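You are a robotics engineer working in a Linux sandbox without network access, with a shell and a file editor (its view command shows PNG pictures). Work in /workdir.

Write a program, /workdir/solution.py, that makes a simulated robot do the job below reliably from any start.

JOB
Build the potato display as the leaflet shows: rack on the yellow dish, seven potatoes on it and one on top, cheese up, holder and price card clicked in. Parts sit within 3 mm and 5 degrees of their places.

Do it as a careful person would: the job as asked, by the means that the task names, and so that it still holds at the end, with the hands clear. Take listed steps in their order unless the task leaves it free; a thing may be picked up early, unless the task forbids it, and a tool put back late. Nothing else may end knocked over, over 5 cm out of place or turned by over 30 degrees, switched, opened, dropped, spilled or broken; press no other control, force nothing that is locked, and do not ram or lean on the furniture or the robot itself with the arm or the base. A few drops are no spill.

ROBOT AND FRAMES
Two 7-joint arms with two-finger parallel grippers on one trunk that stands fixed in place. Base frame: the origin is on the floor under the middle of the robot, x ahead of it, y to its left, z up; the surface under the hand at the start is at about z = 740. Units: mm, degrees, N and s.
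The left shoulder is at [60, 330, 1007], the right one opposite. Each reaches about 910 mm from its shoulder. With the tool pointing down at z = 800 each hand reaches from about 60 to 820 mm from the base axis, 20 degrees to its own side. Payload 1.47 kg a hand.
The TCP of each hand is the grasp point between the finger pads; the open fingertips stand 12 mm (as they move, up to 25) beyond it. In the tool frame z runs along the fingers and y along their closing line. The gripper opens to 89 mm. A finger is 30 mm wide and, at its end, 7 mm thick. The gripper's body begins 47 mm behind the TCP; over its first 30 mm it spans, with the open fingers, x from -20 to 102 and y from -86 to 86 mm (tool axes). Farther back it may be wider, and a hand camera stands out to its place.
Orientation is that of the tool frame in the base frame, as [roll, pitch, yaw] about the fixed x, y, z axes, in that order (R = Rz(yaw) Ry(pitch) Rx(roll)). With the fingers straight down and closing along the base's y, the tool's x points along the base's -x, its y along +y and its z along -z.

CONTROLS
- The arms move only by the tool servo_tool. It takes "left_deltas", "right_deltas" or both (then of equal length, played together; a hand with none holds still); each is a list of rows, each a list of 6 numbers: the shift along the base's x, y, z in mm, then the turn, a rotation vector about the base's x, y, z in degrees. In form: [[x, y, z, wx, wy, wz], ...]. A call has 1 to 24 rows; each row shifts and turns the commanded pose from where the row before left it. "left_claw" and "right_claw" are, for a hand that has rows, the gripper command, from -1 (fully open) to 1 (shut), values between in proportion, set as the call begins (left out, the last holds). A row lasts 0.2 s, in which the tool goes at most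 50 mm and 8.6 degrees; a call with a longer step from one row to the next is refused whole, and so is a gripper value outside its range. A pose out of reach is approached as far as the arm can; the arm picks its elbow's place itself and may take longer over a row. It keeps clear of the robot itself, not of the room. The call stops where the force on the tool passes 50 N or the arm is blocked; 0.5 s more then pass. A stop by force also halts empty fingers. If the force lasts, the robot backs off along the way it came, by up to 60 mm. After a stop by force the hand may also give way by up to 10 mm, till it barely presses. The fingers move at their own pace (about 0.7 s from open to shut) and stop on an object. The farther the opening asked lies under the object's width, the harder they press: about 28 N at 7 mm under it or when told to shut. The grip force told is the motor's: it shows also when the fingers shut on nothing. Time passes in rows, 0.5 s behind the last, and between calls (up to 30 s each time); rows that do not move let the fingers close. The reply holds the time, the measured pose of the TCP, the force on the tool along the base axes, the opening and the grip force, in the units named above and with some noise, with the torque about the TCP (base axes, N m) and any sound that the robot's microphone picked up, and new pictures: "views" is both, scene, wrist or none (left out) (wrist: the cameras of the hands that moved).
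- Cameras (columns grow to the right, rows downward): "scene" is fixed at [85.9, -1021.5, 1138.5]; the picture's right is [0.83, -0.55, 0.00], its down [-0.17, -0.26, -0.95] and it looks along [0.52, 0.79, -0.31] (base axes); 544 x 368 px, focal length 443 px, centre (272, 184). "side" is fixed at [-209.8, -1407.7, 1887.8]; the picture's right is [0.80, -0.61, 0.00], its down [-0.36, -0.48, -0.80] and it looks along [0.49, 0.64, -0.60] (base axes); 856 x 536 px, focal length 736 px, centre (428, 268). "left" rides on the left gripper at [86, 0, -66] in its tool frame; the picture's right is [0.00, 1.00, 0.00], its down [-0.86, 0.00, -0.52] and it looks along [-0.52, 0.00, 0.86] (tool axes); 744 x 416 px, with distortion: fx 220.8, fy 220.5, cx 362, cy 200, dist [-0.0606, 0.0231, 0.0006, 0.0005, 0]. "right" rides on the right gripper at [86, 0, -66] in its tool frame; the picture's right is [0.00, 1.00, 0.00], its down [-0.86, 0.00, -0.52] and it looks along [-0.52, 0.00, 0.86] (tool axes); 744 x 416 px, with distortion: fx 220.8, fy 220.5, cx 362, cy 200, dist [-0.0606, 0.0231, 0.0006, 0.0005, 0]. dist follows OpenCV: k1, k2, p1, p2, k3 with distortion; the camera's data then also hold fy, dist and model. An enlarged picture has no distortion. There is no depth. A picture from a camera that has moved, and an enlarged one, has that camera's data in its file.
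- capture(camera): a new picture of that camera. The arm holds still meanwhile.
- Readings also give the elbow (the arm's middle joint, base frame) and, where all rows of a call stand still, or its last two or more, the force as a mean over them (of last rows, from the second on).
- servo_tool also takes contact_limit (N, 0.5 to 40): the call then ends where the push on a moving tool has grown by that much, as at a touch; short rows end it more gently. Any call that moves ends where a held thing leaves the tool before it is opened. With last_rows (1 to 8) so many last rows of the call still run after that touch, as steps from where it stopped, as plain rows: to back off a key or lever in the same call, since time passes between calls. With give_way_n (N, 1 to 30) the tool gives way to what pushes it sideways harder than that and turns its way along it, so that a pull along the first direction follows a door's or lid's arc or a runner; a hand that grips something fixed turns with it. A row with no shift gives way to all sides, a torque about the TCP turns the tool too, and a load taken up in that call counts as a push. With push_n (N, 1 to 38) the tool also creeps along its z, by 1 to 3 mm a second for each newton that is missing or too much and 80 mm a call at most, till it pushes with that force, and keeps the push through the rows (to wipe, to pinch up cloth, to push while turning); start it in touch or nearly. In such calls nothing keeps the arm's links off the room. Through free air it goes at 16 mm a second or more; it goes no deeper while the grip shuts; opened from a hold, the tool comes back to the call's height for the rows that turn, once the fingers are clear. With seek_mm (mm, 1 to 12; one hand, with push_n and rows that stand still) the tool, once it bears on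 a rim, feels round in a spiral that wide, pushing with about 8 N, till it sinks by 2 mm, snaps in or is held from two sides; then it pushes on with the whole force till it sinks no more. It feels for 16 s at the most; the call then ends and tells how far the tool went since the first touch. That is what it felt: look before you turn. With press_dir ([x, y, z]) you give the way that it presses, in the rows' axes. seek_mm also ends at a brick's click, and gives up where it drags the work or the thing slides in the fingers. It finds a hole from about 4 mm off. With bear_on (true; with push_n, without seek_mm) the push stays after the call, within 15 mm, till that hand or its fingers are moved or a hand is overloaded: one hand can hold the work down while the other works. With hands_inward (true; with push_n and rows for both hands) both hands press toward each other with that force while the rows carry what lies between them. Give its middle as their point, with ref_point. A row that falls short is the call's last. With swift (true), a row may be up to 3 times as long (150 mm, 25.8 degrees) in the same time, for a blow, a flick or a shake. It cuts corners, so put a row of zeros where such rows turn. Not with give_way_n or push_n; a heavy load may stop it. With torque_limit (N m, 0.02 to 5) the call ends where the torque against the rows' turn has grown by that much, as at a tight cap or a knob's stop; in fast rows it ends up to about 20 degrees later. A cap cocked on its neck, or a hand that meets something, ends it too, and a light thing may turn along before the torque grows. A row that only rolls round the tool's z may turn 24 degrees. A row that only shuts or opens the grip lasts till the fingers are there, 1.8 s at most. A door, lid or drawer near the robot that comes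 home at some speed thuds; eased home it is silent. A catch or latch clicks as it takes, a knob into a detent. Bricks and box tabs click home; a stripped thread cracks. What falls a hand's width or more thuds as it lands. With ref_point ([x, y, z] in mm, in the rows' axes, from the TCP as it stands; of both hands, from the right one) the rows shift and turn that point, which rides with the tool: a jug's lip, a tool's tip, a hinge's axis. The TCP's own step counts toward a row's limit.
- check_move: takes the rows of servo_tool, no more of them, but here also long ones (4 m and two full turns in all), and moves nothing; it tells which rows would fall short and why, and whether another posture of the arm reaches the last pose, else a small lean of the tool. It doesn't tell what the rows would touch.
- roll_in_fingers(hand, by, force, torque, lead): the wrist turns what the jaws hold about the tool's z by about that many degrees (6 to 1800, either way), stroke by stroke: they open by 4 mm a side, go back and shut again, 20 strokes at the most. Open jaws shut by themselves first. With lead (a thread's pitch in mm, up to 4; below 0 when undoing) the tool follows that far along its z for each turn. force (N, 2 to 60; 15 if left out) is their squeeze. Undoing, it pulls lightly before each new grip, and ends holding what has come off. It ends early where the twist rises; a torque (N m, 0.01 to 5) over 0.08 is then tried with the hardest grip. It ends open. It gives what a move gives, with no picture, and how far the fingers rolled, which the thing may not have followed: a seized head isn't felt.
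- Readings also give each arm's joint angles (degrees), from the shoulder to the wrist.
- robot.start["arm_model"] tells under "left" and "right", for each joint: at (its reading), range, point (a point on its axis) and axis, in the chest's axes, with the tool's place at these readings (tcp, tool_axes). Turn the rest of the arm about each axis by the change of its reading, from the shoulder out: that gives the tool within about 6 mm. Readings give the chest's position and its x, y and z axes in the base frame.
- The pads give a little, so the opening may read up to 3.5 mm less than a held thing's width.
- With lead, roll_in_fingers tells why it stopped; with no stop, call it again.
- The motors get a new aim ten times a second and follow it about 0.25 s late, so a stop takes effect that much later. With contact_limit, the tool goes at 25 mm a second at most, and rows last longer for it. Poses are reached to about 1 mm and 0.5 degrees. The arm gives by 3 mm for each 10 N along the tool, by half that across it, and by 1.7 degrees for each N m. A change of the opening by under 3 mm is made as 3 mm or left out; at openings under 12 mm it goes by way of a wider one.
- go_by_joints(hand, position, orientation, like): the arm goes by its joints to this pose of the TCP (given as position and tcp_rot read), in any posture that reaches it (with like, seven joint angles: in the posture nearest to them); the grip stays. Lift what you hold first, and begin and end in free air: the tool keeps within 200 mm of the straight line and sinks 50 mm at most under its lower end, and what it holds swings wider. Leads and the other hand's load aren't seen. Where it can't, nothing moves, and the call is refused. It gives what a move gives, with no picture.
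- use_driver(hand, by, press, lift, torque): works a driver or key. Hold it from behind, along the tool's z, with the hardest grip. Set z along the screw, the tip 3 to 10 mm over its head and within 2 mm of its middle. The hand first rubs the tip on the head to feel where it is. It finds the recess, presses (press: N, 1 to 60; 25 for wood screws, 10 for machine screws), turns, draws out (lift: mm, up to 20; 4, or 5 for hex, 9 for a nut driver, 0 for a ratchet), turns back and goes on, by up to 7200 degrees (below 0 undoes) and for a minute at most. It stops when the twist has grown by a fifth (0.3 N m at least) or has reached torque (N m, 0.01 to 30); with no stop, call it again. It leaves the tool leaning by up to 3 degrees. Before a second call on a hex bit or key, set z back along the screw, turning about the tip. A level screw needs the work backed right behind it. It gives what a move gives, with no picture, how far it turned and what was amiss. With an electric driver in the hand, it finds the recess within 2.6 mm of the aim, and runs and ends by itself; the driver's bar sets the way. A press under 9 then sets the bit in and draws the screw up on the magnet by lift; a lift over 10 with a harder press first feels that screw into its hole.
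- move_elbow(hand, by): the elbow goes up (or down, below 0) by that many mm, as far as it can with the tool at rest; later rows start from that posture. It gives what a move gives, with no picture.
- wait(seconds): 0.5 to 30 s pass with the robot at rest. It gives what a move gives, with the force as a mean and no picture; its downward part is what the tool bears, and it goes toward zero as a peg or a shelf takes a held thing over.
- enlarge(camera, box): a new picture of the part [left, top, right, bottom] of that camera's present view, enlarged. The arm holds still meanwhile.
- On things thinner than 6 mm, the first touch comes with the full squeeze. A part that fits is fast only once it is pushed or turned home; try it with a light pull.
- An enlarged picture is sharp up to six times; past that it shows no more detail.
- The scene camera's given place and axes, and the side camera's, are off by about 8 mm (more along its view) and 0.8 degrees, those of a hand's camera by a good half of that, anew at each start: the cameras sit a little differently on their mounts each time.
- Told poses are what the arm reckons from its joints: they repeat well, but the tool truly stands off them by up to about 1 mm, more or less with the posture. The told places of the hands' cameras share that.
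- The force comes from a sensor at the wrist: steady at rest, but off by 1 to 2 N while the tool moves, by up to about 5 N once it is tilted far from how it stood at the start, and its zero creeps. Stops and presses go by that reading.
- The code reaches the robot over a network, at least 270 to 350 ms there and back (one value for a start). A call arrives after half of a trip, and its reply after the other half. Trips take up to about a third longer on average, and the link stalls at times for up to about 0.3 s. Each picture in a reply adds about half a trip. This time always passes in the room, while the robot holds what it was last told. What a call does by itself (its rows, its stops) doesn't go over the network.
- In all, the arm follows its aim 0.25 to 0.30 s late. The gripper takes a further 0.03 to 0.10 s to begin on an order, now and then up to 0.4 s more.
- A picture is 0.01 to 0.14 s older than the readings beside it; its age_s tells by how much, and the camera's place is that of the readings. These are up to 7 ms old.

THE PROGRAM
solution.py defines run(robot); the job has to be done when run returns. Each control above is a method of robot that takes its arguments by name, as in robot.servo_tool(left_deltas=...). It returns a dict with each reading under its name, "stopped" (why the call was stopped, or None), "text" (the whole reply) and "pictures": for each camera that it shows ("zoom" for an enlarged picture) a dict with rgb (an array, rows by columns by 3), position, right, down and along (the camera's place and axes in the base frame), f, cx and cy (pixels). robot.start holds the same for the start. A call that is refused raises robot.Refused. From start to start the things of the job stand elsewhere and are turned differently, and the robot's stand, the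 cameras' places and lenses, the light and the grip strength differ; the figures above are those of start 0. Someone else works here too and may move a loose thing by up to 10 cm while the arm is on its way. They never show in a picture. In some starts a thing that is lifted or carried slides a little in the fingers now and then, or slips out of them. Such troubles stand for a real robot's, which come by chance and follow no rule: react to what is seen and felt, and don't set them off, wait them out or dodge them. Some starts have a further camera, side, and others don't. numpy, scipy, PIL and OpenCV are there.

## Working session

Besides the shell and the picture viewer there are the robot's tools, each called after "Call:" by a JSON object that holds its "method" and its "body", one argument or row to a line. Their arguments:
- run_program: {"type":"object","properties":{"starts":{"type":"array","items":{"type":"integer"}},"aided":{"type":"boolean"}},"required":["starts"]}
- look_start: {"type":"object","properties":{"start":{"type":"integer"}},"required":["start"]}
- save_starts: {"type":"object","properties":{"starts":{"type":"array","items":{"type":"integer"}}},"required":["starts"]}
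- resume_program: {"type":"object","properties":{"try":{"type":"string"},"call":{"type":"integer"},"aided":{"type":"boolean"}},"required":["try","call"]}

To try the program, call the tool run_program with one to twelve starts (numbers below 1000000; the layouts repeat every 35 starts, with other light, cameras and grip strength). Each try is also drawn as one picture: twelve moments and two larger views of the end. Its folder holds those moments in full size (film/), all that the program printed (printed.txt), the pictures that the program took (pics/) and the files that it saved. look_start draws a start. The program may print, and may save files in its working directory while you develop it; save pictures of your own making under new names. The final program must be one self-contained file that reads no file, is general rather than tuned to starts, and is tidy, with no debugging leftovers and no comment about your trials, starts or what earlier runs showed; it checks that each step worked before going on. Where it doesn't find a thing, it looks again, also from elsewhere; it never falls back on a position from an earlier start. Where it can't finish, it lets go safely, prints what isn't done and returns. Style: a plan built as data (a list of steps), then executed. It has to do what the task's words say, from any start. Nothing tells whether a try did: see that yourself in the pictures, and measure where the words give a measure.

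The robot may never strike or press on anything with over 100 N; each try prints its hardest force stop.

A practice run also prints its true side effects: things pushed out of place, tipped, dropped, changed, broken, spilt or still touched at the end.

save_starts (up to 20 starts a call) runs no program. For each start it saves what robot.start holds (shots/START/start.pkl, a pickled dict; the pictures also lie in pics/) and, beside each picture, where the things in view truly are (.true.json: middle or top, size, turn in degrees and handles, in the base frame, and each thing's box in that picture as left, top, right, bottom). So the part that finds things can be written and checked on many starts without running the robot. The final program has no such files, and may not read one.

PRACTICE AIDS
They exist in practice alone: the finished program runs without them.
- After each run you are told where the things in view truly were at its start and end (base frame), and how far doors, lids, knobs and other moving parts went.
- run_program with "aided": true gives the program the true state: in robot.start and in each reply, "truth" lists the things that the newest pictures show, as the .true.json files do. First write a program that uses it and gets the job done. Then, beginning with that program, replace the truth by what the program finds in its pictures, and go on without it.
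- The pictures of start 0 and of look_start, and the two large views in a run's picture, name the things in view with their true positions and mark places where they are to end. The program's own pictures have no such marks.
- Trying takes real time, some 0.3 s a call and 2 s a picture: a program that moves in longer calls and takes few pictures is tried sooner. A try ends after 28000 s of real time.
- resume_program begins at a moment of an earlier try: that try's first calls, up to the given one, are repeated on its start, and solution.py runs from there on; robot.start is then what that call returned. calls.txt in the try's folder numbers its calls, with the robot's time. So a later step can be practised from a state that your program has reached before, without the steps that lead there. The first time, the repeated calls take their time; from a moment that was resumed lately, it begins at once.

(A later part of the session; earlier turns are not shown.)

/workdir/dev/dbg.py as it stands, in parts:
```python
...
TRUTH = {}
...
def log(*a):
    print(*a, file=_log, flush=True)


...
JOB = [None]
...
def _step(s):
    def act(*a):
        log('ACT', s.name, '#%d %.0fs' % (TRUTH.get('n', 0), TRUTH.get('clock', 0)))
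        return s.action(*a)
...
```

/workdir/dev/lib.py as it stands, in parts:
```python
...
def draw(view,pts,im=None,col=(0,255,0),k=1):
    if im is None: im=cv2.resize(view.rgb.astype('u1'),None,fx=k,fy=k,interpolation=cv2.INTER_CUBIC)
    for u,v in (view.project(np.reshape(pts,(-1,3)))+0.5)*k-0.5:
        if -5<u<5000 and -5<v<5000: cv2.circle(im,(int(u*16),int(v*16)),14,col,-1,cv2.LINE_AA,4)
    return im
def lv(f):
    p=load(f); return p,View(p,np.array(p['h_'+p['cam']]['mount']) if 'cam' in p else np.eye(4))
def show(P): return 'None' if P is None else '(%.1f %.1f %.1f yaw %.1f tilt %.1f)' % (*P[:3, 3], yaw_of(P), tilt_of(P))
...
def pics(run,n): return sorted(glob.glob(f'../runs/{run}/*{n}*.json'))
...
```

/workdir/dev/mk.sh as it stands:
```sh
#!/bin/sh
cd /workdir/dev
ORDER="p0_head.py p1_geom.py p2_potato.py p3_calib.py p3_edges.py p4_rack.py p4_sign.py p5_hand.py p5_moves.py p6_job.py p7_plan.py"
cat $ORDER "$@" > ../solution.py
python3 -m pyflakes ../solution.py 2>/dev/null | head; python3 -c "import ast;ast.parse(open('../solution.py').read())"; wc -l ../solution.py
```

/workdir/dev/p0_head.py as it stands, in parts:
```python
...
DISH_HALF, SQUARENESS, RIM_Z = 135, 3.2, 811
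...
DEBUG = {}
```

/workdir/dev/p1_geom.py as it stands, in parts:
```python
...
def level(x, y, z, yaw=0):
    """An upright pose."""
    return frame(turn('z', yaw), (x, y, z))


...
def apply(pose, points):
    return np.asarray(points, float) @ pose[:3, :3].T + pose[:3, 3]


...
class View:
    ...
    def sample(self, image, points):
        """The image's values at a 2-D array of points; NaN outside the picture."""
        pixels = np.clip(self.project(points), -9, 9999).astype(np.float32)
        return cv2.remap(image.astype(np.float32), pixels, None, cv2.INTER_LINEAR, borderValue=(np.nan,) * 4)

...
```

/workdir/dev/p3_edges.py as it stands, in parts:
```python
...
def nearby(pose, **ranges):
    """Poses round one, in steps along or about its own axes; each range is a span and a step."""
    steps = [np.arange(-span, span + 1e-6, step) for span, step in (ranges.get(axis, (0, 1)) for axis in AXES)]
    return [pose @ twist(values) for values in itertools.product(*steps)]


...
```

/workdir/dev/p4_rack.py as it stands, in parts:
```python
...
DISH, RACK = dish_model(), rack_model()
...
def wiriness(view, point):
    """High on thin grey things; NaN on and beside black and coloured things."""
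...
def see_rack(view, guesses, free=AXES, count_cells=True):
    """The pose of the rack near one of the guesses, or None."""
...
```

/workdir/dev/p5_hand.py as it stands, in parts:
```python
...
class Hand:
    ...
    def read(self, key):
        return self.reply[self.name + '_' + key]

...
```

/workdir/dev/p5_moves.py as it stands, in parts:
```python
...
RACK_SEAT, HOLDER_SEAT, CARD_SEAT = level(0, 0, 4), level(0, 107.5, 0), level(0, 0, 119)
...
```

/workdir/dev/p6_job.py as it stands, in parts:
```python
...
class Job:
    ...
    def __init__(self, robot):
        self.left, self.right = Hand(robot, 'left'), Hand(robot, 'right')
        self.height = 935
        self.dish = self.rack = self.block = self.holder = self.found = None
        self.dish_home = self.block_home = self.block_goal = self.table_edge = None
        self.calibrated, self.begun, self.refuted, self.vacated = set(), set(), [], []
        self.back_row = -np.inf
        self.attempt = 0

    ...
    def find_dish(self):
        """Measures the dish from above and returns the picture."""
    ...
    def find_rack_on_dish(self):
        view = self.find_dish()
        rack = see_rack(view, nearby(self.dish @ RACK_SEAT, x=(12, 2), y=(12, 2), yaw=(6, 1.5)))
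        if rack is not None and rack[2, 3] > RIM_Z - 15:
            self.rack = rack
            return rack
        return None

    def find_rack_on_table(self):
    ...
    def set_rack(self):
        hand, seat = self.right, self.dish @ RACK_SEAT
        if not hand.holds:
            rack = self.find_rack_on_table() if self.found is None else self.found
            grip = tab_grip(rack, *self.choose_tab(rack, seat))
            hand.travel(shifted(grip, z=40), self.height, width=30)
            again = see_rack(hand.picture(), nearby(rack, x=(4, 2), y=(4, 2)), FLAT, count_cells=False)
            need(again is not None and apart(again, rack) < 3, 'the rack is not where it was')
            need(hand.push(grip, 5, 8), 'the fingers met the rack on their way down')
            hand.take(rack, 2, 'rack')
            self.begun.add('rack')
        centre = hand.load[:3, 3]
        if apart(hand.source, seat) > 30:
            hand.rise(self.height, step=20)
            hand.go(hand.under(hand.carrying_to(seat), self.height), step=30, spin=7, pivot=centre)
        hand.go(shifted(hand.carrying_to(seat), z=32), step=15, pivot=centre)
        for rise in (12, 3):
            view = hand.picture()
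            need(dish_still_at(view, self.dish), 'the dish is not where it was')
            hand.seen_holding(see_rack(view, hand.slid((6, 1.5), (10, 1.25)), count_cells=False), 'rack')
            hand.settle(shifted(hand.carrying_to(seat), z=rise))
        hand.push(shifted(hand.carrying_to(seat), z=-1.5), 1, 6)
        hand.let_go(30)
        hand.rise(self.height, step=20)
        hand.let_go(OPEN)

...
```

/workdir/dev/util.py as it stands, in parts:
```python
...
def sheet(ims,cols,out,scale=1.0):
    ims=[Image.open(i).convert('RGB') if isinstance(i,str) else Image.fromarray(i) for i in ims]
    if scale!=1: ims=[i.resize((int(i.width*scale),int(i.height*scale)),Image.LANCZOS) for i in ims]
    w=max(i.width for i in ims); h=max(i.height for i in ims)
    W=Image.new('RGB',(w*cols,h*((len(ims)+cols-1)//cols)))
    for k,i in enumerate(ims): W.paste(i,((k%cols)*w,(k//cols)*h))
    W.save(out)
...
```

```bash
cd /workdir/dev; cat util.py | head -60; ls ../runs/011_start0 | head -150 | tr '\n' ' '; cat > t6.py <<'E'
from lib import *
ims=[]
for f in pics('011_start0','finddish')[1:]:
    p,v=lv(f)
    if 'dish' not in p['job']: continue
    K=level(575,-186.2,815.3,-93.2)
    for cc in (True,False):
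        R=see_rack(v,nearby(K,x=(12,2),y=(12,2),yaw=(6,1.5)) if cc else nearby(K,x=(4,2),y=(4,2)),count_cells=cc); print(f[-25:],cc,show(R),'%.2f'%DEBUG['share'])
    w=wiriness(v,K[:3,3]); vis=RACK[np.isfinite(v.sample(w,apply(K,RACK[None,:,:3]))[0])]
    ims.append(draw(v,apply(K,vis[:,:3])))
sheet(ims[-4:],2,'../pics/a.png')
E
python3 t6.py
```

```text
import json, glob, pickle, os
import numpy as np, cv2
from PIL import Image
def load(path):
    path=path.replace('.png','').replace('.json','')
    d=json.load(open(path+'.json'))
    for k in ('position','right','down','along','dist'):
        if k in d: d[k]=np.array(d[k],float)
    d['rgb']=np.array(Image.open(path+'.png').convert('RGB'))
    return d
def Rcam(p):
    R=np.array([p['right'],p['down'],p['along']],float)
    u,s,vt=np.linalg.svd(R); return u@vt
def K(p): return np.array([[p['f'],0,p['cx']],[0,p.get('fy',p['f']),p['cy']],[0,0,1.]])
def proj(p,X):
    X=np.atleast_2d(np.asarray(X,float)); c=(X-p['position'])@Rcam(p).T
    x=c[:,0]/c[:,2]; y=c[:,1]/c[:,2]
    if p.get('dist') is not None:
        k1,k2,p1,p2,k3=p['dist']; r2=x*x+y*y; g=1+k1*r2+k2*r2*r2+k3*r2**3
        x,y=x*g+2*p1*x*y+p2*(r2+2*x*x), y*g+p1*(r2+2*y*y)+2*p2*x*y
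    return np.c_[p['f']*x+p['cx'],p.get('fy',p['f'])*y+p['cy']]
def rays(p,uv):
    uv=np.atleast_2d(np.asarray(uv,float))
    d=p.get('dist')
    n=cv2.undistortPointsIter(uv.reshape(-1,1,2),K(p),None if d is None else np.array(d),None,None,(3,50,1e-9)).reshape(-1,2)
    r=np.c_[n,np.ones(len(n))]@Rcam(p)
    return r/np.linalg.norm(r,axis=1,keepdims=True)
def back(p,uv,z):
    r=rays(p,uv); t=(z-p['position'][2])/r[:,2]
    return p['position']+r*t[:,None]
def tri(obs):
    A=np.zeros((3,3)); b=np.zeros(3)
    for p,uv in obs:
        r=rays(p,uv)[0]; M=np.eye(3)-np.outer(r,r); A+=M; b+=M@p['position']
    return np.linalg.solve(A,b)
def sheet(ims,cols,out,scale=1.0):
    ims=[Image.open(i).convert('RGB') if isinstance(i,str) else Image.fromarray(i) for i in ims]
    if scale!=1: ims=[i.resize((int(i.width*scale),int(i.height*scale)),Image.LANCZOS) for i in ims]
    w=max(i.width for i in ims); h=max(i.height for i in ims)
    W=Image.new('RGB',(w*cols,h*((len(ims)+cols-1)//cols)))
    for k,i in enumerate(ims): W.paste(i,((k%cols)*w,(k//cols)*h))
    W.save(out)
def truth(s):
    things={}
    for f in glob.glob(f'/workdir/shots/{s}/pics/*.true.json'):
        for t in json.load(open(f))['things']: things[(t['name'],tuple(t['centre']))]=t
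    return list(things.values())
001_loosepotato_lw.json 001_loosepotato_lw.png 002_loosepotato_lz.json 002_loosepotato_lz.png 003_loosepotato_lz.json 003_loosepotato_lz.png 004_calibrate_lz.json 004_calibrate_lz.png 005_calibrate_lz.json 005_calibrate_lz.png 006_calibrate_lz.json 006_calibrate_lz.png 007_calibrate_lz.json 007_calibrate_lz.png 008_calibrate_lz.json 008_calibrate_lz.png 009_loosepotato_lw.json 009_loosepotato_lw.png 010_loosepotato_lz.json 010_loosepotato_lz.png 011_calibrate_rz.json 011_calibrate_rz.png 012_calibrate_rz.json 012_calibrate_rz.png 013_calibrate_rz.json 013_calibrate_rz.png 014_calibrate_rz.json 014_calibrate_rz.png 015_calibrate_rz.json 015_calibrate_rz.png 016_finddish_rw.json 016_finddish_rw.png 017_finddish_rz.json 017_finddish_rz.png 018_findrackontable_rw.json 018_findrackontable_rw.png 019_findrackontable_rz.json 019_findrackontable_rz.png 020_setrack_rw.json 020_setrack_rw.png 021_setrack_rw.json 021_setrack_rw.png 022_setrack_rw.json 022_setrack_rw.png 023_finddish_rz.json 023_finddish_rz.png 024_loosepotato_lw.json 024_loosepotato_lw.png 025_loosepotato_lz.json 025_loosepotato_lz.png 026_takepotato_rz.json 026_takepotato_rz.png 027_setpotato_rw.json 027_setpotato_rw.png 028_measurepotato_rz.json 028_measurepotato_rz.png 029_finddish_rz.json 029_finddish_rz.png 030_potatosits_rz.json 030_potatosits_rz.png 031_loosepotato_lw.json 031_loosepotato_lw.png 032_loosepotato_lz.json 032_loosepotato_lz.png 033_takepotato_rz.json 033_takepotato_rz.png 034_setpotato_rw.json 034_setpotato_rw.png 035_measurepotato_rz.json 035_measurepotato_rz.png 036_finddish_rz.json 036_finddish_rz.png 037_potatosits_rz.json 037_potatosits_rz.png 038_loosepotato_lw.json 038_loosepotato_lw.png 039_loosepotato_lz.json 039_loosepotato_lz.png 040_takepotato_rz.json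 040_takepotato_rz.png 041_setpotato_rw.json 041_setpotato_rw.png 042_measurepotato_rz.json 042_measurepotato_rz.png 043_finddish_rz.json 043_finddish_rz.png 044_potatosits_rz.json 044_potatosits_rz.png 045_loosepotato_lw.json 045_loosepotato_lw.png 046_loosepotato_lz.json 046_loosepotato_lz.png 047_takepotato_lz.json 047_takepotato_lz.png 048_measurepotato_lz.json 048_measurepotato_lz.png 049_takepotato_rz.json 049_takepotato_rz.png 050_setpotato_rw.json 050_setpotato_rw.png 051_measurepotato_rz.json 051_measurepotato_rz.png 052_finddish_rz.json 052_finddish_rz.png 053_potatosits_rz.json 053_potatosits_rz.png 054_loosepotato_lw.json 054_loosepotato_lw.png 055_loosepotato_lz.json 055_loosepotato_lz.png 056_takepotato_lz.json 056_takepotato_lz.png 057_measurepotato_lz.json 057_measurepotato_lz.png 058_takepotato_rz.json 058_takepotato_rz.png 059_setpotato_rw.json 059_setpotato_rw.png 060_measurepotato_rz.json 060_measurepotato_rz.png 061_finddish_rz.json 061_finddish_rz.png 062_potatosits_rz.json 062_potatosits_rz.png 063_loosepotato_lw.json 063_loosepotato_lw.png 064_loosepotato_lz.json 064_loosepotato_lz.png 065_takepotato_lz.json 065_takepotato_lz.png 066_measurepotato_lz.json 066_measurepotato_lz.png 067_takepotato_rz.json 067_takepotato_rz.png 068_setpotato_rw.json 068_setpotato_rw.png 069_finddish_rz.json 069_finddish_rz.png 070_potatosits_rz.json 070_potatosits_rz.png 071_loosepotato_lw.json 071_loosepotato_lw.png 072_loosepotato_lz.json 072_loosepotato_lz.png 073_takepotato_rz.json 073_takepotato_rz.png 074_setpotato_rw.json 074_setpotato_rw.png 075_finddish_rz.json 075_finddish_rz.png art0/023_finddish_rz.json True (575.0 -186.3 815.3 yaw -93.2 tilt 0.3) 0.92
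art0/023_finddish_rz.json False (575.0 -186.3 815.3 yaw -93.2 tilt 0.3) 0.92
art0/029_finddish_rz.json True (575.0 -186.1 815.4 yaw -93.2 tilt 0.2) 0.90
art0/029_finddish_rz.json False (575.0 -186.1 815.4 yaw -93.2 tilt 0.2) 0.90
art0/036_finddish_rz.json True (575.0 -186.3 815.5 yaw -93.2 tilt 0.2) 0.88
art0/036_finddish_rz.json False (575.0 -186.3 815.5 yaw -93.2 tilt 0.2) 0.88
art0/043_finddish_rz.json True (574.9 -186.2 815.3 yaw -93.2 tilt 0.2) 0.83
art0/043_finddish_rz.json False (574.9 -186.2 815.3 yaw -93.2 tilt 0.2) 0.86
art0/052_finddish_rz.json True (574.9 -186.2 815.1 yaw -93.2 tilt 0.3) 0.82
art0/052_finddish_rz.json False (574.9 -186.2 815.1 yaw -93.2 tilt 0.3) 0.82
art0/061_finddish_rz.json True (575.0 -186.5 815.3 yaw -93.2 tilt 0.4) 0.71
art0/061_finddish_rz.json False (574.9 -186.5 815.4 yaw -93.2 tilt 0.4) 0.80
art0/069_finddish_rz.json True (575.3 -186.3 815.4 yaw -93.2 tilt 0.5) 0.80
art0/069_finddish_rz.json False (575.3 -186.3 815.4 yaw -93.2 tilt 0.5) 0.80
art0/075_finddish_rz.json True (575.2 -186.4 815.4 yaw -93.2 tilt 0.5) 0.77
art0/075_finddish_rz.json False (575.2 -186.4 815.3 yaw -93.2 tilt 0.5) 0.82
art0/081_finddish_rz.json True (575.0 -186.1 815.2 yaw -93.2 tilt 0.4) 0.74
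art0/081_finddish_rz.json False (575.0 -186.1 815.1 yaw -93.2 tilt 0.4) 0.81
art0/087_finddish_rz.json True (575.1 -186.3 815.3 yaw -93.2 tilt 0.5) 0.80
art0/087_finddish_rz.json False (575.1 -186.3 815.3 yaw -93.2 tilt 0.5) 0.80
art0/093_finddish_rz.json True (575.2 -186.4 815.1 yaw -93.2 tilt 0.5) 0.73
art0/093_finddish_rz.json False (575.2 -186.4 815.0 yaw -93.2 tilt 0.5) 0.79
art0/099_finddish_rz.json True (575.1 -186.4 815.1 yaw -93.2 tilt 0.6) 0.72
art0/099_finddish_rz.json False (575.1 -186.4 815.1 yaw -93.2 tilt 0.6) 0.78
```

```bash
cd /workdir/dev; python3 - <<'E'
import re
s=open('p0_head.py').read()
s=s.replace('41.5','40.5').replace('81.5','80.5')
open('p0_head.py','w').write(s)
s=open('p6_job.py').read()
s=s.replace('''        view = self.find_dish()
        rack = see_rack(view, nearby(self.dish @ RACK_SEAT, x=(12, 2), y=(12, 2), yaw=(6, 1.5)))
        if rack is not None and rack[2, 3] > RIM_Z - 15:
            self.rack = rack
            return rack
        return None
''','''        view, rack = self.find_dish(), None
        if self.rack_in_dish is not None:
            rack = see_rack(view, nearby(self.dish @ self.rack_in_dish, x=(4, 2), y=(4, 2)), count_cells=False)
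        if rack is None:
            rack = see_rack(view, nearby(self.dish @ RACK_SEAT, x=(12, 2), y=(12, 2), yaw=(6, 1.5)))
        if rack is None or rack[2, 3] < RIM_Z - 15:
            return None
        self.rack, self.rack_in_dish = rack, inv(self.dish) @ rack
        return rack
''')
s=s.replace('''        self.dish = self.rack = self.block = self.holder = self.found = None
''','''        self.dish = self.rack = self.rack_in_dish = self.block = self.holder = self.found = None
''')
s=s.replace('''        hand, seat = self.right, self.dish @ RACK_SEAT
        if not hand.holds:
''','''        hand, seat, self.rack_in_dish = self.right, self.dish @ RACK_SEAT, None
        if not hand.holds:
''')
open('p6_job.py','w').write(s)
s=open('dbg.py').read()
s=s.replace("log('ACT', s.name, '#%d %.0fs' % (TRUTH.get('n', 0), TRUTH.get('clock', 0)))","log('ACT', s.name, '#%d %.0fs' % (TRUTH.get('n', 0), TRUTH.get('clock', 0)), 'R', np.round(JOB[0].right.read('joint angles')).astype(int).tolist(), np.round(JOB[0].right.read('elbow')).astype(int).tolist())")
open('dbg.py','w').write(s)
E
./mk.sh dbg.py
```

```text
1540 ../solution.py
```

Call:
{"method": "run_program", "body": {
  "starts": [0],
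  "aided": true
}}

```text
start 0: the program ran to its end; ended at 1205 s after 827 calls; force stops 0; side effects: none; picture: runs/012_start0/film.png
truly, at the start (base frame, mm): square yellow dish middle [575.0, -186.0, 776.0], turned -93.0 degrees; potato rack middle [471.0, -529.0, 765.0], turned -11.0 degrees; cheese potato middle [476.0, 61.0, 764.0], turned -179.0 degrees; cheese potato middle [479.0, 146.0, 764.0], turned 174.0 degrees; cheese potato middle [480.0, 229.0, 764.0], turned -1.0 degrees; cheese potato middle [574.0, 57.0, 764.0], turned 178.0 degrees; cheese potato middle [575.0, 140.0, 764.0], turned -6.0 degrees; cheese potato middle [580.0, 229.0, 764.0], turned -177.0 degrees; cheese potato middle [670.0, 50.0, 764.0], turned 2.0 degrees; cheese potato middle [675.0, 139.0, 764.0], turned 176.0 degrees; card holder middle [769.0, -467.0, 811.0], turned -55.0 degrees; cheese potato price card middle [836.0, -561.0, 781.0], turned -55.0 degrees; dark baking tray middle [576.0, 141.0, 746.0], turned -92.0 degrees; uncapped kale pouch middle [557.0, 400.0, 806.0], turned -87.0 degrees; uncapped kale pouch middle [627.0, 400.0, 806.0], turned -92.0 degrees; uncapped kale pouch middle [697.0, 400.0, 806.0], turned -89.0 degrees
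truly, at the end (base frame, mm): square yellow dish middle [575.0, -186.0, 776.0], turned -93.0 degrees; potato rack middle [575.0, -185.0, 820.0], turned -93.0 degrees; cheese potato middle [641.0, -236.0, 835.0], turned -93.0 degrees; cheese potato middle [646.0, -140.0, 835.0], turned -94.0 degrees; cheese potato middle [579.0, -108.0, 835.0], turned -93.0 degrees; cheese potato middle [569.0, -261.0, 835.0], turned -94.0 degrees; cheese potato middle [574.0, -184.0, 835.0], turned -94.0 degrees; cheese potato middle [506.0, -132.0, 835.0], turned -93.0 degrees; cheese potato middle [502.0, -228.0, 835.0], turned -94.0 degrees; cheese potato middle [574.0, -184.0, 874.0], turned -93.0 degrees; card holder middle [683.0, -192.0, 881.0], turned -93.0 degrees; cheese potato price card middle [835.0, -555.0, 781.0], turned -55.0 degrees; uncapped kale pouch middle [557.0, 400.0, 806.0], turned -87.0 degrees; uncapped carrot pouch middle [557.0, 520.0, 806.0], turned -93.0 degrees; uncapped kale pouch middle [627.0, 400.0, 806.0], turned -92.0 degrees; uncapped carrot pouch middle [627.0, 520.0, 806.0], turned -88.0 degrees
truly, parts that move: pizza box inner wall turns from 90 (shut) to 0 (open) degrees: 0 at the start, 0 to 0 on the way, 0 at the end; pizza box wall top turns from 90 (shut) to 0 (open) degrees: -0 at the start, -0 to -0 on the way, -0 at the end; pizza box right front ear turns from 90 (shut) to 0 (open) degrees: -0 at the start, -0 to -0 on the way, -0 at the end; pizza box left front ear turns from 90 (shut) to 0 (open) degrees: -0 at the start, -0 to -0 on the way, -0 at the end
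holder clicked in: the holder is not seen in the block
holder clicked in: the holder is not seen in the block
holder clicked in: the holder is not seen in the block
holder clicked in: the holder is not seen in the block
holder clicked in: the holder is not seen in the block
Not done: holder clicked in; price card clicked in
```

```bash
cd /workdir/runs/012_start0; grep -n -E "^ACT|TROUBLE|!|OFF" log.txt | tail -75 | cut -c1-220; echo; tail -75 log.txt | head -50 | cut -c1-200
```

```text
1:ACT left camera calibrated #0 0s R [83, -20, -51, 121, -16, 73, -141] [93, -402, 1294]
11:ACT right camera calibrated #31 50s R [30, -27, -32, 128, -15, 66, 6] [-8, -402, 1288]
23:ACT rack on the dish #70 109s R [2, 13, 16, 86, -4, 81, 18] [177, -312, 1280]
32:    OFF racksits [5.3, 0.9, -0.2, -0.2, 0.0, 0.1] False
33:ACT rack on the dish #108 165s R [1, 13, 17, 87, -4, 81, 18] [176, -312, 1281]
39:    ! #132 setrack 197s r [569.3, -301.7, 841.2] [-1.4, -0.1, 1.2] 2.0 [-6, 17, 10, 118, -2, 46, 8] stopped in row 5 (right hand): the force on the tool changed by as much as was asked; the commanded pose now lies on 
42:    OFF racksits [-1.7, 0.9, -0.2, -0.2, -0.1, -0.3] False
43:ACT rack on the dish #138 206s R [2, 13, 15, 87, -4, 80, 18] [174, -311, 1281]
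51:    OFF racksits [-0.6, 0.6, -0.2, -0.2, -0.1, -0.2] True
53:ACT back right potato on the rack #166 245s R [3, 13, 14, 86, -3, 81, 18] [176, -310, 1280]
59:    ! #197 setpotato 296s r [641.0, -236.7, 852.3] [-0.6, -0.4, 0.7] 52.4 [-18, 34, 33, 96, -21, 56, -65] stopped in row 4 (right hand): the force on the tool changed by as much as was asked; the commanded pose now li
63:    OFF potatosits [-0.2, 0.2, -0.4, -0.0, 0.2, 0.2] True
65:ACT back left potato on the rack #205 306s R [-6, 14, 26, 87, -6, 80, 20] [177, -320, 1281]
71:    ! #236 setpotato 358s r [646.0, -139.9, 851.2] [-0.5, 0.0, 0.5] 52.4 [-19, 47, 51, 86, -39, 65, -47] stopped in row 4 (right hand): the force on the tool changed by as much as was asked; the commanded pose now lie
75:    OFF potatosits [-0.6, -0.6, 0.0, 0.0, -0.1, -0.1] True
77:ACT right potato on the rack #244 370s R [-22, 18, 45, 86, -12, 82, 24] [189, -342, 1275]
83:    ! #277 setpotato 422s r [569.1, -261.4, 851.8] [-0.7, 0.0, 0.7] 52.4 [-53, 37, 69, 114, -42, 58, -50] stopped in row 4 (right hand): the force on the tool changed by as much as was asked; the commanded pose now li
87:    OFF potatosits [-0.0, -0.3, -0.4, -0.2, 0.1, -0.3] True
89:ACT middle potato on the rack #285 432s R [-33, 22, 61, 86, -19, 83, 28] [197, -365, 1269]
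94:    ! #313 setpotato 472s l [474.9, 58.0, 779.9] [0.1, 0.0, 0.4] 52.4 [36, 22, -3, 122, 2, 36, 32] stopped in row 4 (left hand): the force on the tool changed by as much as was asked; the commanded pose now lies on th
99:    ! #343 setpotato 518s r [574.0, -185.1, 850.8] [-0.8, -0.1, 0.7] 52.4 [-103, -51, 104, 108, 54, 68, 74] stopped in row 4 (right hand): the force on the tool changed by as much as was asked; the commanded pose now 
103:    OFF potatosits [0.1, -0.1, -0.5, -0.4, -0.1, -0.1] True
105:ACT left potato on the rack #351 528s R [-110, -28, 107, 85, 27, 86, -2] [159, -202, 1257]
114:    ! #409 setpotato 614s r [579.1, -108.1, 851.2] [-1.0, -0.2, 0.9] 52.4 [-101, -59, 102, 98, 60, 76, 81] stopped in row 4 (right hand): the force on the tool changed by as much as was asked; the commanded pose now 
118:    OFF potatosits [0.2, 0.1, -0.3, -0.1, 0.0, 0.1] True
120:ACT front right potato on the rack #417 624s R [-109, -33, 102, 84, 32, 89, -5] [163, -187, 1247]
125:    ! #445 setpotato 667s l [475.2, 57.8, 779.2] [0.4, 0.0, -0.3] 52.4 [33, 18, 0, 134, -43, 16, 73] stopped in row 4 (left hand): the force on the tool changed by as much as was asked; the commanded pose now lies on
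130:    ! #475 setpotato 714s r [501.9, -228.9, 851.1] [-0.9, -0.4, 0.6] 52.4 [-89, -58, 89, 125, 62, 73, 64] stopped in row 4 (right hand): the force on the tool changed by as much as was asked; the commanded pose now l
134:    OFF potatosits [0.4, 0.4, -0.2, 0.1, 0.1, -0.2] True
136:ACT front left potato on the rack #483 725s R [-108, -34, 100, 85, 33, 89, -6] [161, -183, 1245]
141:    ! #513 setpotato 768s l [476.2, 61.0, 779.3] [0.3, 0.2, 0.2] 52.4 [31, 22, 2, 122, -2, 36, 35] stopped in row 4 (left hand): the force on the tool changed by as much as was asked; the commanded pose now lies on t
146:    ! #543 setpotato 813s r [506.7, -131.4, 851.8] [-0.7, 0.1, 0.6] 52.4 [-92, -32, 110, 120, 38, 55, -90] stopped in row 4 (right hand): the force on the tool changed by as much as was asked; the commanded pose now 
150:    OFF potatosits [-0.3, -0.8, -0.4, 0.1, 0.1, 0.3] True
155:    OFF potatosits [-0.0, -0.0, -0.3, 0.2, 0.1, 0.1] True
160:    OFF potatosits [-0.5, -0.7, -0.1, 0.0, -0.0, -0.2] True
165:    OFF potatosits [-0.0, -0.4, -0.4, -0.2, 0.1, -0.3] True
170:    OFF potatosits [-0.0, -0.2, -0.6, -0.3, -0.1, -0.2] True
175:    OFF potatosits [0.3, 0.1, -0.1, -0.1, 0.0, 0.1] True
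180:    OFF potatosits [0.5, 0.3, -0.3, 0.1, 0.1, -0.1] True
182:ACT potato on top #581 852s R [-107, -41, 93, 83, 41, 93, -10] [168, -160, 1227]
187:    ! #611 setpotato 896s l [475.3, 61.4, 779.7] [0.5, 0.1, -0.1] 52.4 [36, 18, -3, 135, -43, 14, 73] stopped in row 4 (left hand): the force on the tool changed by as much as was asked; the commanded pose now lies o
192:    ! #638 setpotato 937s r [573.9, -184.1, 890.3] [-1.2, 0.2, 1.4] 52.4 [-103, -43, 105, 106, 45, 68, -101] stopped in row 4 (right hand): the force on the tool changed by as much as was asked; the commanded pose no
196:    OFF potatosits [0.0, -0.2, -0.7, -0.1, -0.0, 0.2] True
199:ACT block within reach #651 955s R [-146, -42, 105, 88, 56, 67, -47] [259, -255, 1215]
204:ACT holder clicked in #665 981s R [-141, -35, 99, 95, 42, 74, -48] [229, -261, 1242]
222:    ! #722 clickin 1056s r [675.5, -191.3, 900.4] [-3.5, -1.9, 8.9] 12.1 [-103, -50, 107, 109, 65, 38, -21] heard: snap
226:    OFF holdersits [1.6, 7.1, -11.8, 2.2, 1.5, 0.2] False
227:ACT holder clicked in #731 1068s R [-106, -38, 96, 85, 37, 90, -8] [162, -169, 1236]
232:  TROUBLE #737 ['x', 'setholder', 'takeholder'] the holder is not seen in the block
236:    OFF holdersits [-12.5, 12.0, 2.7, 5.1, 6.6, 0.3] False
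237:ACT holder clicked in #746 1087s R [-107, -38, 97, 84, 37, 91, -8] [164, -171, 1236]
242:  TROUBLE #752 ['x', 'setholder', 'takeholder'] the holder is not seen in the block
246:    OFF holdersits [-10.8, 12.3, 2.0, 5.2, 5.6, 0.3] False
247:ACT holder clicked in #761 1107s R [-107, -37, 97, 85, 36, 90, -8] [161, -172, 1238]
252:  TROUBLE #767 ['x', 'setholder', 'takeholder'] the holder is not seen in the block
256:    OFF holdersits [-3.2, 2.7, -12.7, 0.1, 3.9, 0.7] False
257:ACT holder clicked in #776 1126s R [-107, -37, 97, 84, 36, 90, -8] [162, -173, 1238]
262:  TROUBLE #782 ['x', 'setholder', 'takeholder'] the holder is not seen in the block
266:    OFF holdersits [0.8, 10.4, -6.3, 3.9, 1.1, 0.0] False
267:ACT holder clicked in #791 1146s R [-107, -37, 97, 84, 36, 90, -8] [163, -172, 1238]
272:  TROUBLE #797 ['x', 'setholder', 'takeholder'] the holder is not seen in the block
276:    OFF holdersits [0.2, 6.7, -11.9, 2.0, 2.2, 0.3] False
278:ACT block back in its place #813 1176s R [-143, -32, 104, 94, 39, 72, -46] [222, -273, 1250]
282:ACT hands clear #822 1197s R [-144, -54, 93, 87, 69, 76, -52] [282, -232, 1179]

    118_measureholder_rw see_rack (575.3 -184.7 814.9 yaw -93.5 tilt 0.7) 0.64 T(576 -185 820 yaw -94 tilt 0)
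    119_measureholder_rz see_outline (686.5 -194.2 853.0 yaw -93.4 tilt 1.6) 0.68 
    in hand holder [1.3, 3.3, -6.5, 1.7, 0.1, 0.4]
    120_measureholder_rw see_rack (575.5 -184.8 816.3 yaw -93.6 tilt 1.5) 0.56 T(576 -185 820 yaw -94 tilt 0)
    121_measureholder_rz see_outline (681.4 -191.1 850.6 yaw -93.8 tilt 0.8) 0.79 
    in hand holder [0.2, -1.0, 6.0, -0.5, -0.2, -0.3]
    122_measureholder_rw see_rack (575.2 -185.1 814.0 yaw -93.4 tilt 0.2) 0.62 T(576 -185 820 yaw -94 tilt 0)
    123_measureholder_rz see_outline (685.1 -191.5 843.7 yaw -93.2 tilt 1.7) 0.80 
    in hand holder [0.5, 2.3, -2.0, 1.7, -0.4, 0.1]
    124_measureholder_rw see_rack (575.5 -185.2 815.3 yaw -93.2 tilt 1.1) 0.66 T(576 -185 820 yaw -94 tilt 0)
    125_measureholder_rz see_outline (680.6 -190.4 845.0 yaw -93.3 tilt 1.8) 0.78 
    in hand holder [-0.5, -2.2, 1.7, -1.8, 0.4, -0.1]
    ! #722 clickin 1056s r [675.5, -191.3, 900.4] [-3.5, -1.9, 8.9] 12.1 [-103, -50, 107, 109, 65, 38, -21] heard: snap
    126_finddish_rz see_dish (575.3 -185.2 811.4 yaw -93.2 tilt 0.0) 0.84 T(575 -186 776 yaw -93 tilt 0)
    126_finddish_rz see_rack (576.0 -184.4 815.1 yaw -93.4 tilt 0.5) 0.74 T(575 -185 820 yaw -93 tilt 0)
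    127_holdersits_rz see_outline (690.4 -192.8 803.3 yaw -93.1 tilt 2.7) 0.81 
    OFF holdersits [1.6, 7.1, -11.8, 2.2, 1.5, 0.2] False
ACT holder clicked in #731 1068s R [-106, -38, 96, 85, 37, 90, -8] [162, -169, 1236]
    128_finddish_rz see_dish (575.3 -185.2 811.4 yaw -93.2 tilt 0.0) 0.83 T(575 -186 776 yaw -93 tilt 0)
    128_finddish_rz see_rack (576.0 -184.4 815.1 yaw -93.4 tilt 0.5) 0.73 T(575 -185 820 yaw -93 tilt 0)
    129_findblock_rz see_block (675.2 -540.5 768.0 yaw -100.4 tilt 0.0) 0.51 T(675 -541 754 yaw -100 tilt 0)
    129_findblock_rz see_outline None 0.32 
  TROUBLE #737 ['x', 'setholder', 'takeholder'] the holder is not seen in the block
    130_finddish_rz see_dish (575.0 -185.1 811.4 yaw -93.2 tilt 0.0) 0.87 T(575 -186 776 yaw -93 tilt 0)
    130_finddish_rz see_rack (575.8 -184.4 815.2 yaw -93.4 tilt 0.6) 0.73 T(575 -185 820 yaw -93 tilt 0)
    131_holdersits_rz see_outline (695.8 -178.9 817.9 yaw -93.0 tilt 8.3) 0.88 
    OFF holdersits [-12.5, 12.0, 2.7, 5.1, 6.6, 0.3] False
ACT holder clicked in #746 1087s R [-107, -38, 97, 84, 37, 91, -8] [164, -171, 1236]
    132_finddish_rz see_dish (575.0 -185.2 811.4 yaw -93.2 tilt 0.0) 0.86 T(575 -186 776 yaw -93 tilt 0)
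    132_finddish_rz see_rack (575.8 -184.4 815.1 yaw -93.4 tilt 0.6) 0.73 T(575 -185 820 yaw -93 tilt 0)
    133_findblock_rz see_block (675.5 -540.8 768.0 yaw -100.4 tilt 0.0) 0.51 T(675 -541 754 yaw -100 tilt 0)
    133_findblock_rz see_outline None 0.30 
  TROUBLE #752 ['x', 'setholder', 'takeholder'] the holder is not seen in the block
    134_finddish_rz see_dish (574.8 -185.1 811.5 yaw -93.2 tilt 0.0) 0.83 T(575 -186 776 yaw -93 tilt 0)
    134_finddish_rz see_rack (575.7 -184.3 815.2 yaw -93.4 tilt 0.5) 0.73 T(575 -185 820 yaw -93 tilt 0)
    135_holdersits_rz see_outline (695.9 -180.6 817.2 yaw -93.1 tilt 7.7) 0.88 
    OFF holdersits [-10.8, 12.3, 2.0, 5.2, 5.6, 0.3] False
ACT holder clicked in #761 1107s R [-107, -37, 97, 85, 36, 90, -8] [161, -172, 1238]
    136_finddish_rz see_dish (574.9 -185.0 811.6 yaw -93.2 tilt 0.0) 0.84 T(575 -186 776 yaw -93 tilt 0)
    136_finddish_rz see_rack (575.7 -184.3 815.3 yaw -93.4 tilt 0.5) 0.73 T(575 -185 820 yaw -93 tilt 0)
    137_findblock_rz see_block (675.1 -541.2 768.0 yaw -100.4 tilt 0.0) 0.54 T(675 -541 754 yaw -100 tilt 0)
    137_findblock_rz see_outline None 0.30 
  TROUBLE #767 ['x', 'setholder', 'takeholder'] the holder is not seen in the block
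    138_finddish_rz see_dish (575.2 -185.1 811.4 yaw -93.2 tilt 0.0) 0.85 T(575 -186 776 yaw -93 tilt 0)
    138_finddish_rz see_rack (575.9 -184.4 815.0 yaw -93.4 tilt 0.5) 0.72 T(575 -185 820 yaw -93 tilt 0)
    139_holdersits_rz see_outline (686.1 -187.7 802.3 yaw -92.7 tilt 3.9) 0.83 
    OFF holdersits [-3.2, 2.7, -12.7, 0.1, 3.9, 0.7] False
ACT holder clicked in #776 1126s R [-107, -37, 97, 84, 36, 90, -8] [162, -173, 1238]
    140_finddish_rz see_dish (575.3 -185.0 811.4 yaw -93.2 tilt 0.0) 0.85 T(575 -186 776 yaw -93 tilt 0)
    140_finddish_rz see_rack (576.0 -184.3 815.1 yaw -93.4 tilt 0.5) 0.73 T(575 -185 820 yaw -93 tilt 0)
```

View /workdir/runs/012_start0/film.png

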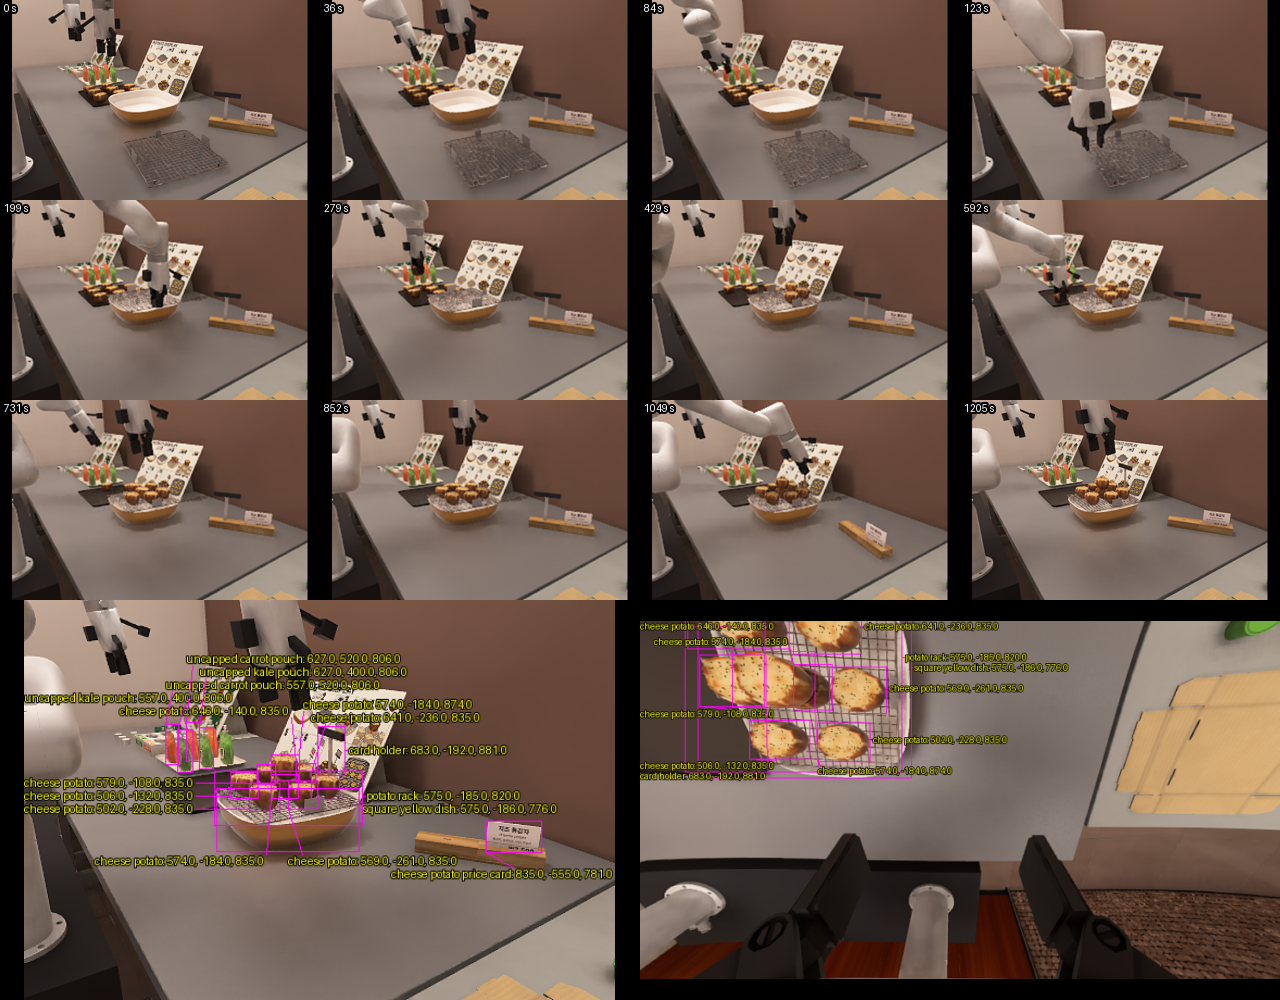

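```bash
cd /workdir/runs/012_start0; sed -n '20,52p;197,210p' log.txt | cut -c1-200; tail -12 log.txt | cut -c1-200; cd ../../dev; python3 - <<'E'
from lib import *
ims=[]
for n in ('021_setrack','022_setrack'):
    f=pics('012_start0',n)[0]; p,v=lv(f); ims.append(v.rgb.astype('u1'))
for n in ('124_','125_','127_'):
    f=pics('012_start0',n)[0]; p,v=lv(f); ims.append(cv2.resize(v.rgb.astype('u1'),None,fx=416/v.rgb.shape[0],fy=416/v.rgb.shape[0])); print(v.rgb.shape)
sheet(ims,2,'../pics/a.png')
E
```

```text
    017_finddish_rz see_dish (575.0 -185.3 811.3 yaw -93.2 tilt 0.0) 1.00 T(575 -186 776 yaw -93 tilt 0)
    018_finddish_rz see_dish (575.0 -185.0 811.5 yaw -93.2 tilt 0.0) 1.00 T(575 -186 776 yaw -93 tilt 0)
DONE dish within reach #70 109s
ACT rack on the dish #70 109s R [2, 13, 16, 86, -4, 81, 18] [177, -312, 1280]
    020_findrackontable_rz see_rack (471.3 -527.4 760.0 yaw 79.4 tilt 0.0) 0.67 T(471 -529 765 yaw -11 tilt 0)
    021_setrack_rw see_rack (470.6 -528.0 760.0 yaw -10.6 tilt 0.0) 0.72 T(471 -529 765 yaw -11 tilt 0)
    022_setrack_rw see_rack (573.9 -182.3 846.5 yaw -93.3 tilt 1.2) 0.78 T(574 -183 851 yaw -93 tilt 1)
    in hand rack [-1.4, -0.9, -1.2, -0.2, 1.2, -0.3]
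    023_setrack_rw see_rack (574.9 -184.8 827.2 yaw -93.2 tilt 0.5) 0.76 T(575 -185 832 yaw -93 tilt 1)
    in hand rack [0.4, -0.0, -0.1, 0.1, -0.2, 0.1]
    024_finddish_rz see_dish (574.9 -185.1 811.6 yaw -93.3 tilt 0.0) 0.79 T(575 -186 776 yaw -93 tilt 0)
    024_finddish_rz see_rack (575.5 -190.5 815.4 yaw -93.1 tilt 0.2) 0.92 T(575 -191 820 yaw -93 tilt 0)
    OFF racksits [5.3, 0.9, -0.2, -0.2, 0.0, 0.1] False
ACT rack on the dish #108 165s R [1, 13, 17, 87, -4, 81, 18] [176, -312, 1281]
    025_setrack_rw see_rack (575.8 -191.2 815.4 yaw -93.0 tilt 0.2) 0.79 T(575 -191 820 yaw -93 tilt 0)
    026_setrack_rw see_rack (574.8 -186.7 847.1 yaw -93.1 tilt 0.5) 0.77 T(575 -186 852 yaw -93 tilt 0)
    in hand rack [1.4, 0.1, -1.0, 0.2, -0.6, -0.0]
    027_setrack_rw see_rack (574.4 -185.6 827.0 yaw -93.0 tilt 0.5) 0.73 T(574 -185 831 yaw -93 tilt 0)
    in hand rack [0.3, 0.0, 0.4, -0.1, -0.2, 0.2]
    ! #132 setrack 197s r [569.3, -301.7, 841.2] [-1.4, -0.1, 1.2] 2.0 [-6, 17, 10, 118, -2, 46, 8] stopped in row 5 (right hand): the force on the tool changed by as much as was asked; the commanded 
    028_finddish_rz see_dish (575.2 -184.9 811.5 yaw -93.3 tilt 0.0) 0.87 T(575 -186 776 yaw -93 tilt 0)
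    028_finddish_rz see_rack (576.2 -183.3 815.3 yaw -93.6 tilt 0.2) 0.91 T(576 -184 820 yaw -94 tilt 0)
    OFF racksits [-1.7, 0.9, -0.2, -0.2, -0.1, -0.3] False
ACT rack on the dish #138 206s R [2, 13, 15, 87, -4, 80, 18] [174, -311, 1281]
    029_setrack_rw see_rack (576.1 -184.0 815.3 yaw -93.5 tilt 0.2) 0.77 T(576 -184 820 yaw -94 tilt 0)
    030_setrack_rw see_rack (573.4 -184.9 845.4 yaw -93.0 tilt 1.2) 0.74 T(573 -185 850 yaw -93 tilt 1)
    in hand rack [0.3, -0.1, -1.4, 0.2, -0.8, 0.1]
    031_setrack_rw see_rack (575.3 -185.4 826.9 yaw -93.5 tilt 0.2) 0.74 T(575 -185 832 yaw -93 tilt 0)
    in hand rack [-0.2, 0.1, -0.0, -0.0, -0.1, 0.1]
    032_finddish_rz see_dish (575.1 -185.2 811.5 yaw -93.3 tilt 0.0) 0.87 T(575 -186 776 yaw -93 tilt 0)
    032_finddish_rz see_rack (575.7 -184.7 815.3 yaw -93.5 tilt 0.2) 0.92 T(576 -185 820 yaw -94 tilt 0)
    OFF racksits [-0.6, 0.6, -0.2, -0.2, -0.1, -0.2] True
DONE rack on the dish #166 245s
DONE potato on top #645 946s
    112_findblock_rz see_block (803.7 -512.0 768.0 yaw -55.3 tilt 0.0) 0.66 T(803 -513 754 yaw -55 tilt 0)
ACT block within reach #651 955s R [-146, -42, 105, 88, 56, 67, -47] [259, -255, 1215]
    112_findblock_rz see_outline (769.0 -466.4 746.0 yaw -55.4 tilt 0.0) 0.73 
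    113_takeholder_rw see_outline (768.5 -466.9 746.0 yaw -55.3 tilt 0.0) 1.00 
    114_findblock_rz see_block (675.2 -541.1 768.0 yaw -100.4 tilt 0.0) 0.66 T(675 -541 754 yaw -100 tilt 0)
DONE block within reach #665 981s
ACT holder clicked in #665 981s R [-141, -35, 99, 95, 42, 74, -48] [229, -261, 1242]
    115_finddish_rz see_dish (575.2 -184.9 811.3 yaw -93.2 tilt 0.0) 0.87 T(575 -186 776 yaw -93 tilt 0)
    115_finddish_rz see_rack (576.1 -184.3 815.0 yaw -93.5 tilt 0.5) 0.76 T(576 -185 820 yaw -94 tilt 0)
    116_findblock_rz see_block (675.3 -541.3 768.0 yaw -100.4 tilt 0.0) 0.64 T(675 -541 754 yaw -100 tilt 0)
    116_findblock_rz see_outline (683.5 -483.5 746.0 yaw -99.5 tilt 0.0) 1.00 
    117_takeholder_rw see_outline (682.8 -484.6 746.0 yaw -99.2 tilt 0.0) 0.90 
    118_measureholder_rw see_rack (575.3 -184.7 814.9 yaw -93.5 tilt 0.7) 0.64 T(576 -185 820 yaw -94 tilt 0)
    146_finddish_rz see_dish (575.2 -185.1 811.6 yaw -93.2 tilt 0.0) 0.84 T(575 -186 776 yaw -93 tilt 0)
    146_finddish_rz see_rack (576.0 -184.3 815.3 yaw -93.4 tilt 0.7) 0.73 T(575 -185 820 yaw -93 tilt 0)
    147_holdersits_rz see_outline (689.9 -191.1 803.4 yaw -93.0 tilt 3.0) 0.81 
    OFF holdersits [0.2, 6.7, -11.9, 2.0, 2.2, 0.3] False
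    148_findblock_rz see_block (675.2 -540.3 768.0 yaw -100.4 tilt 0.0) 0.51 T(675 -541 754 yaw -100 tilt 0)
ACT block back in its place #813 1176s R [-143, -32, 104, 94, 39, 72, -46] [222, -273, 1250]
    149_findblock_rz see_block (803.1 -506.4 768.0 yaw -55.0 tilt 0.0) 0.85 T(803 -508 754 yaw -55 tilt 0)
DONE block back in its place #822 1197s
DONE dish back in its place #822 1197s
ACT hands clear #822 1197s R [-144, -54, 93, 87, 69, 76, -52] [282, -232, 1179]
DONE hands clear #827 1204s
real 433 s
(416, 744, 3)
(417, 744, 3)
(417, 744, 3)
```

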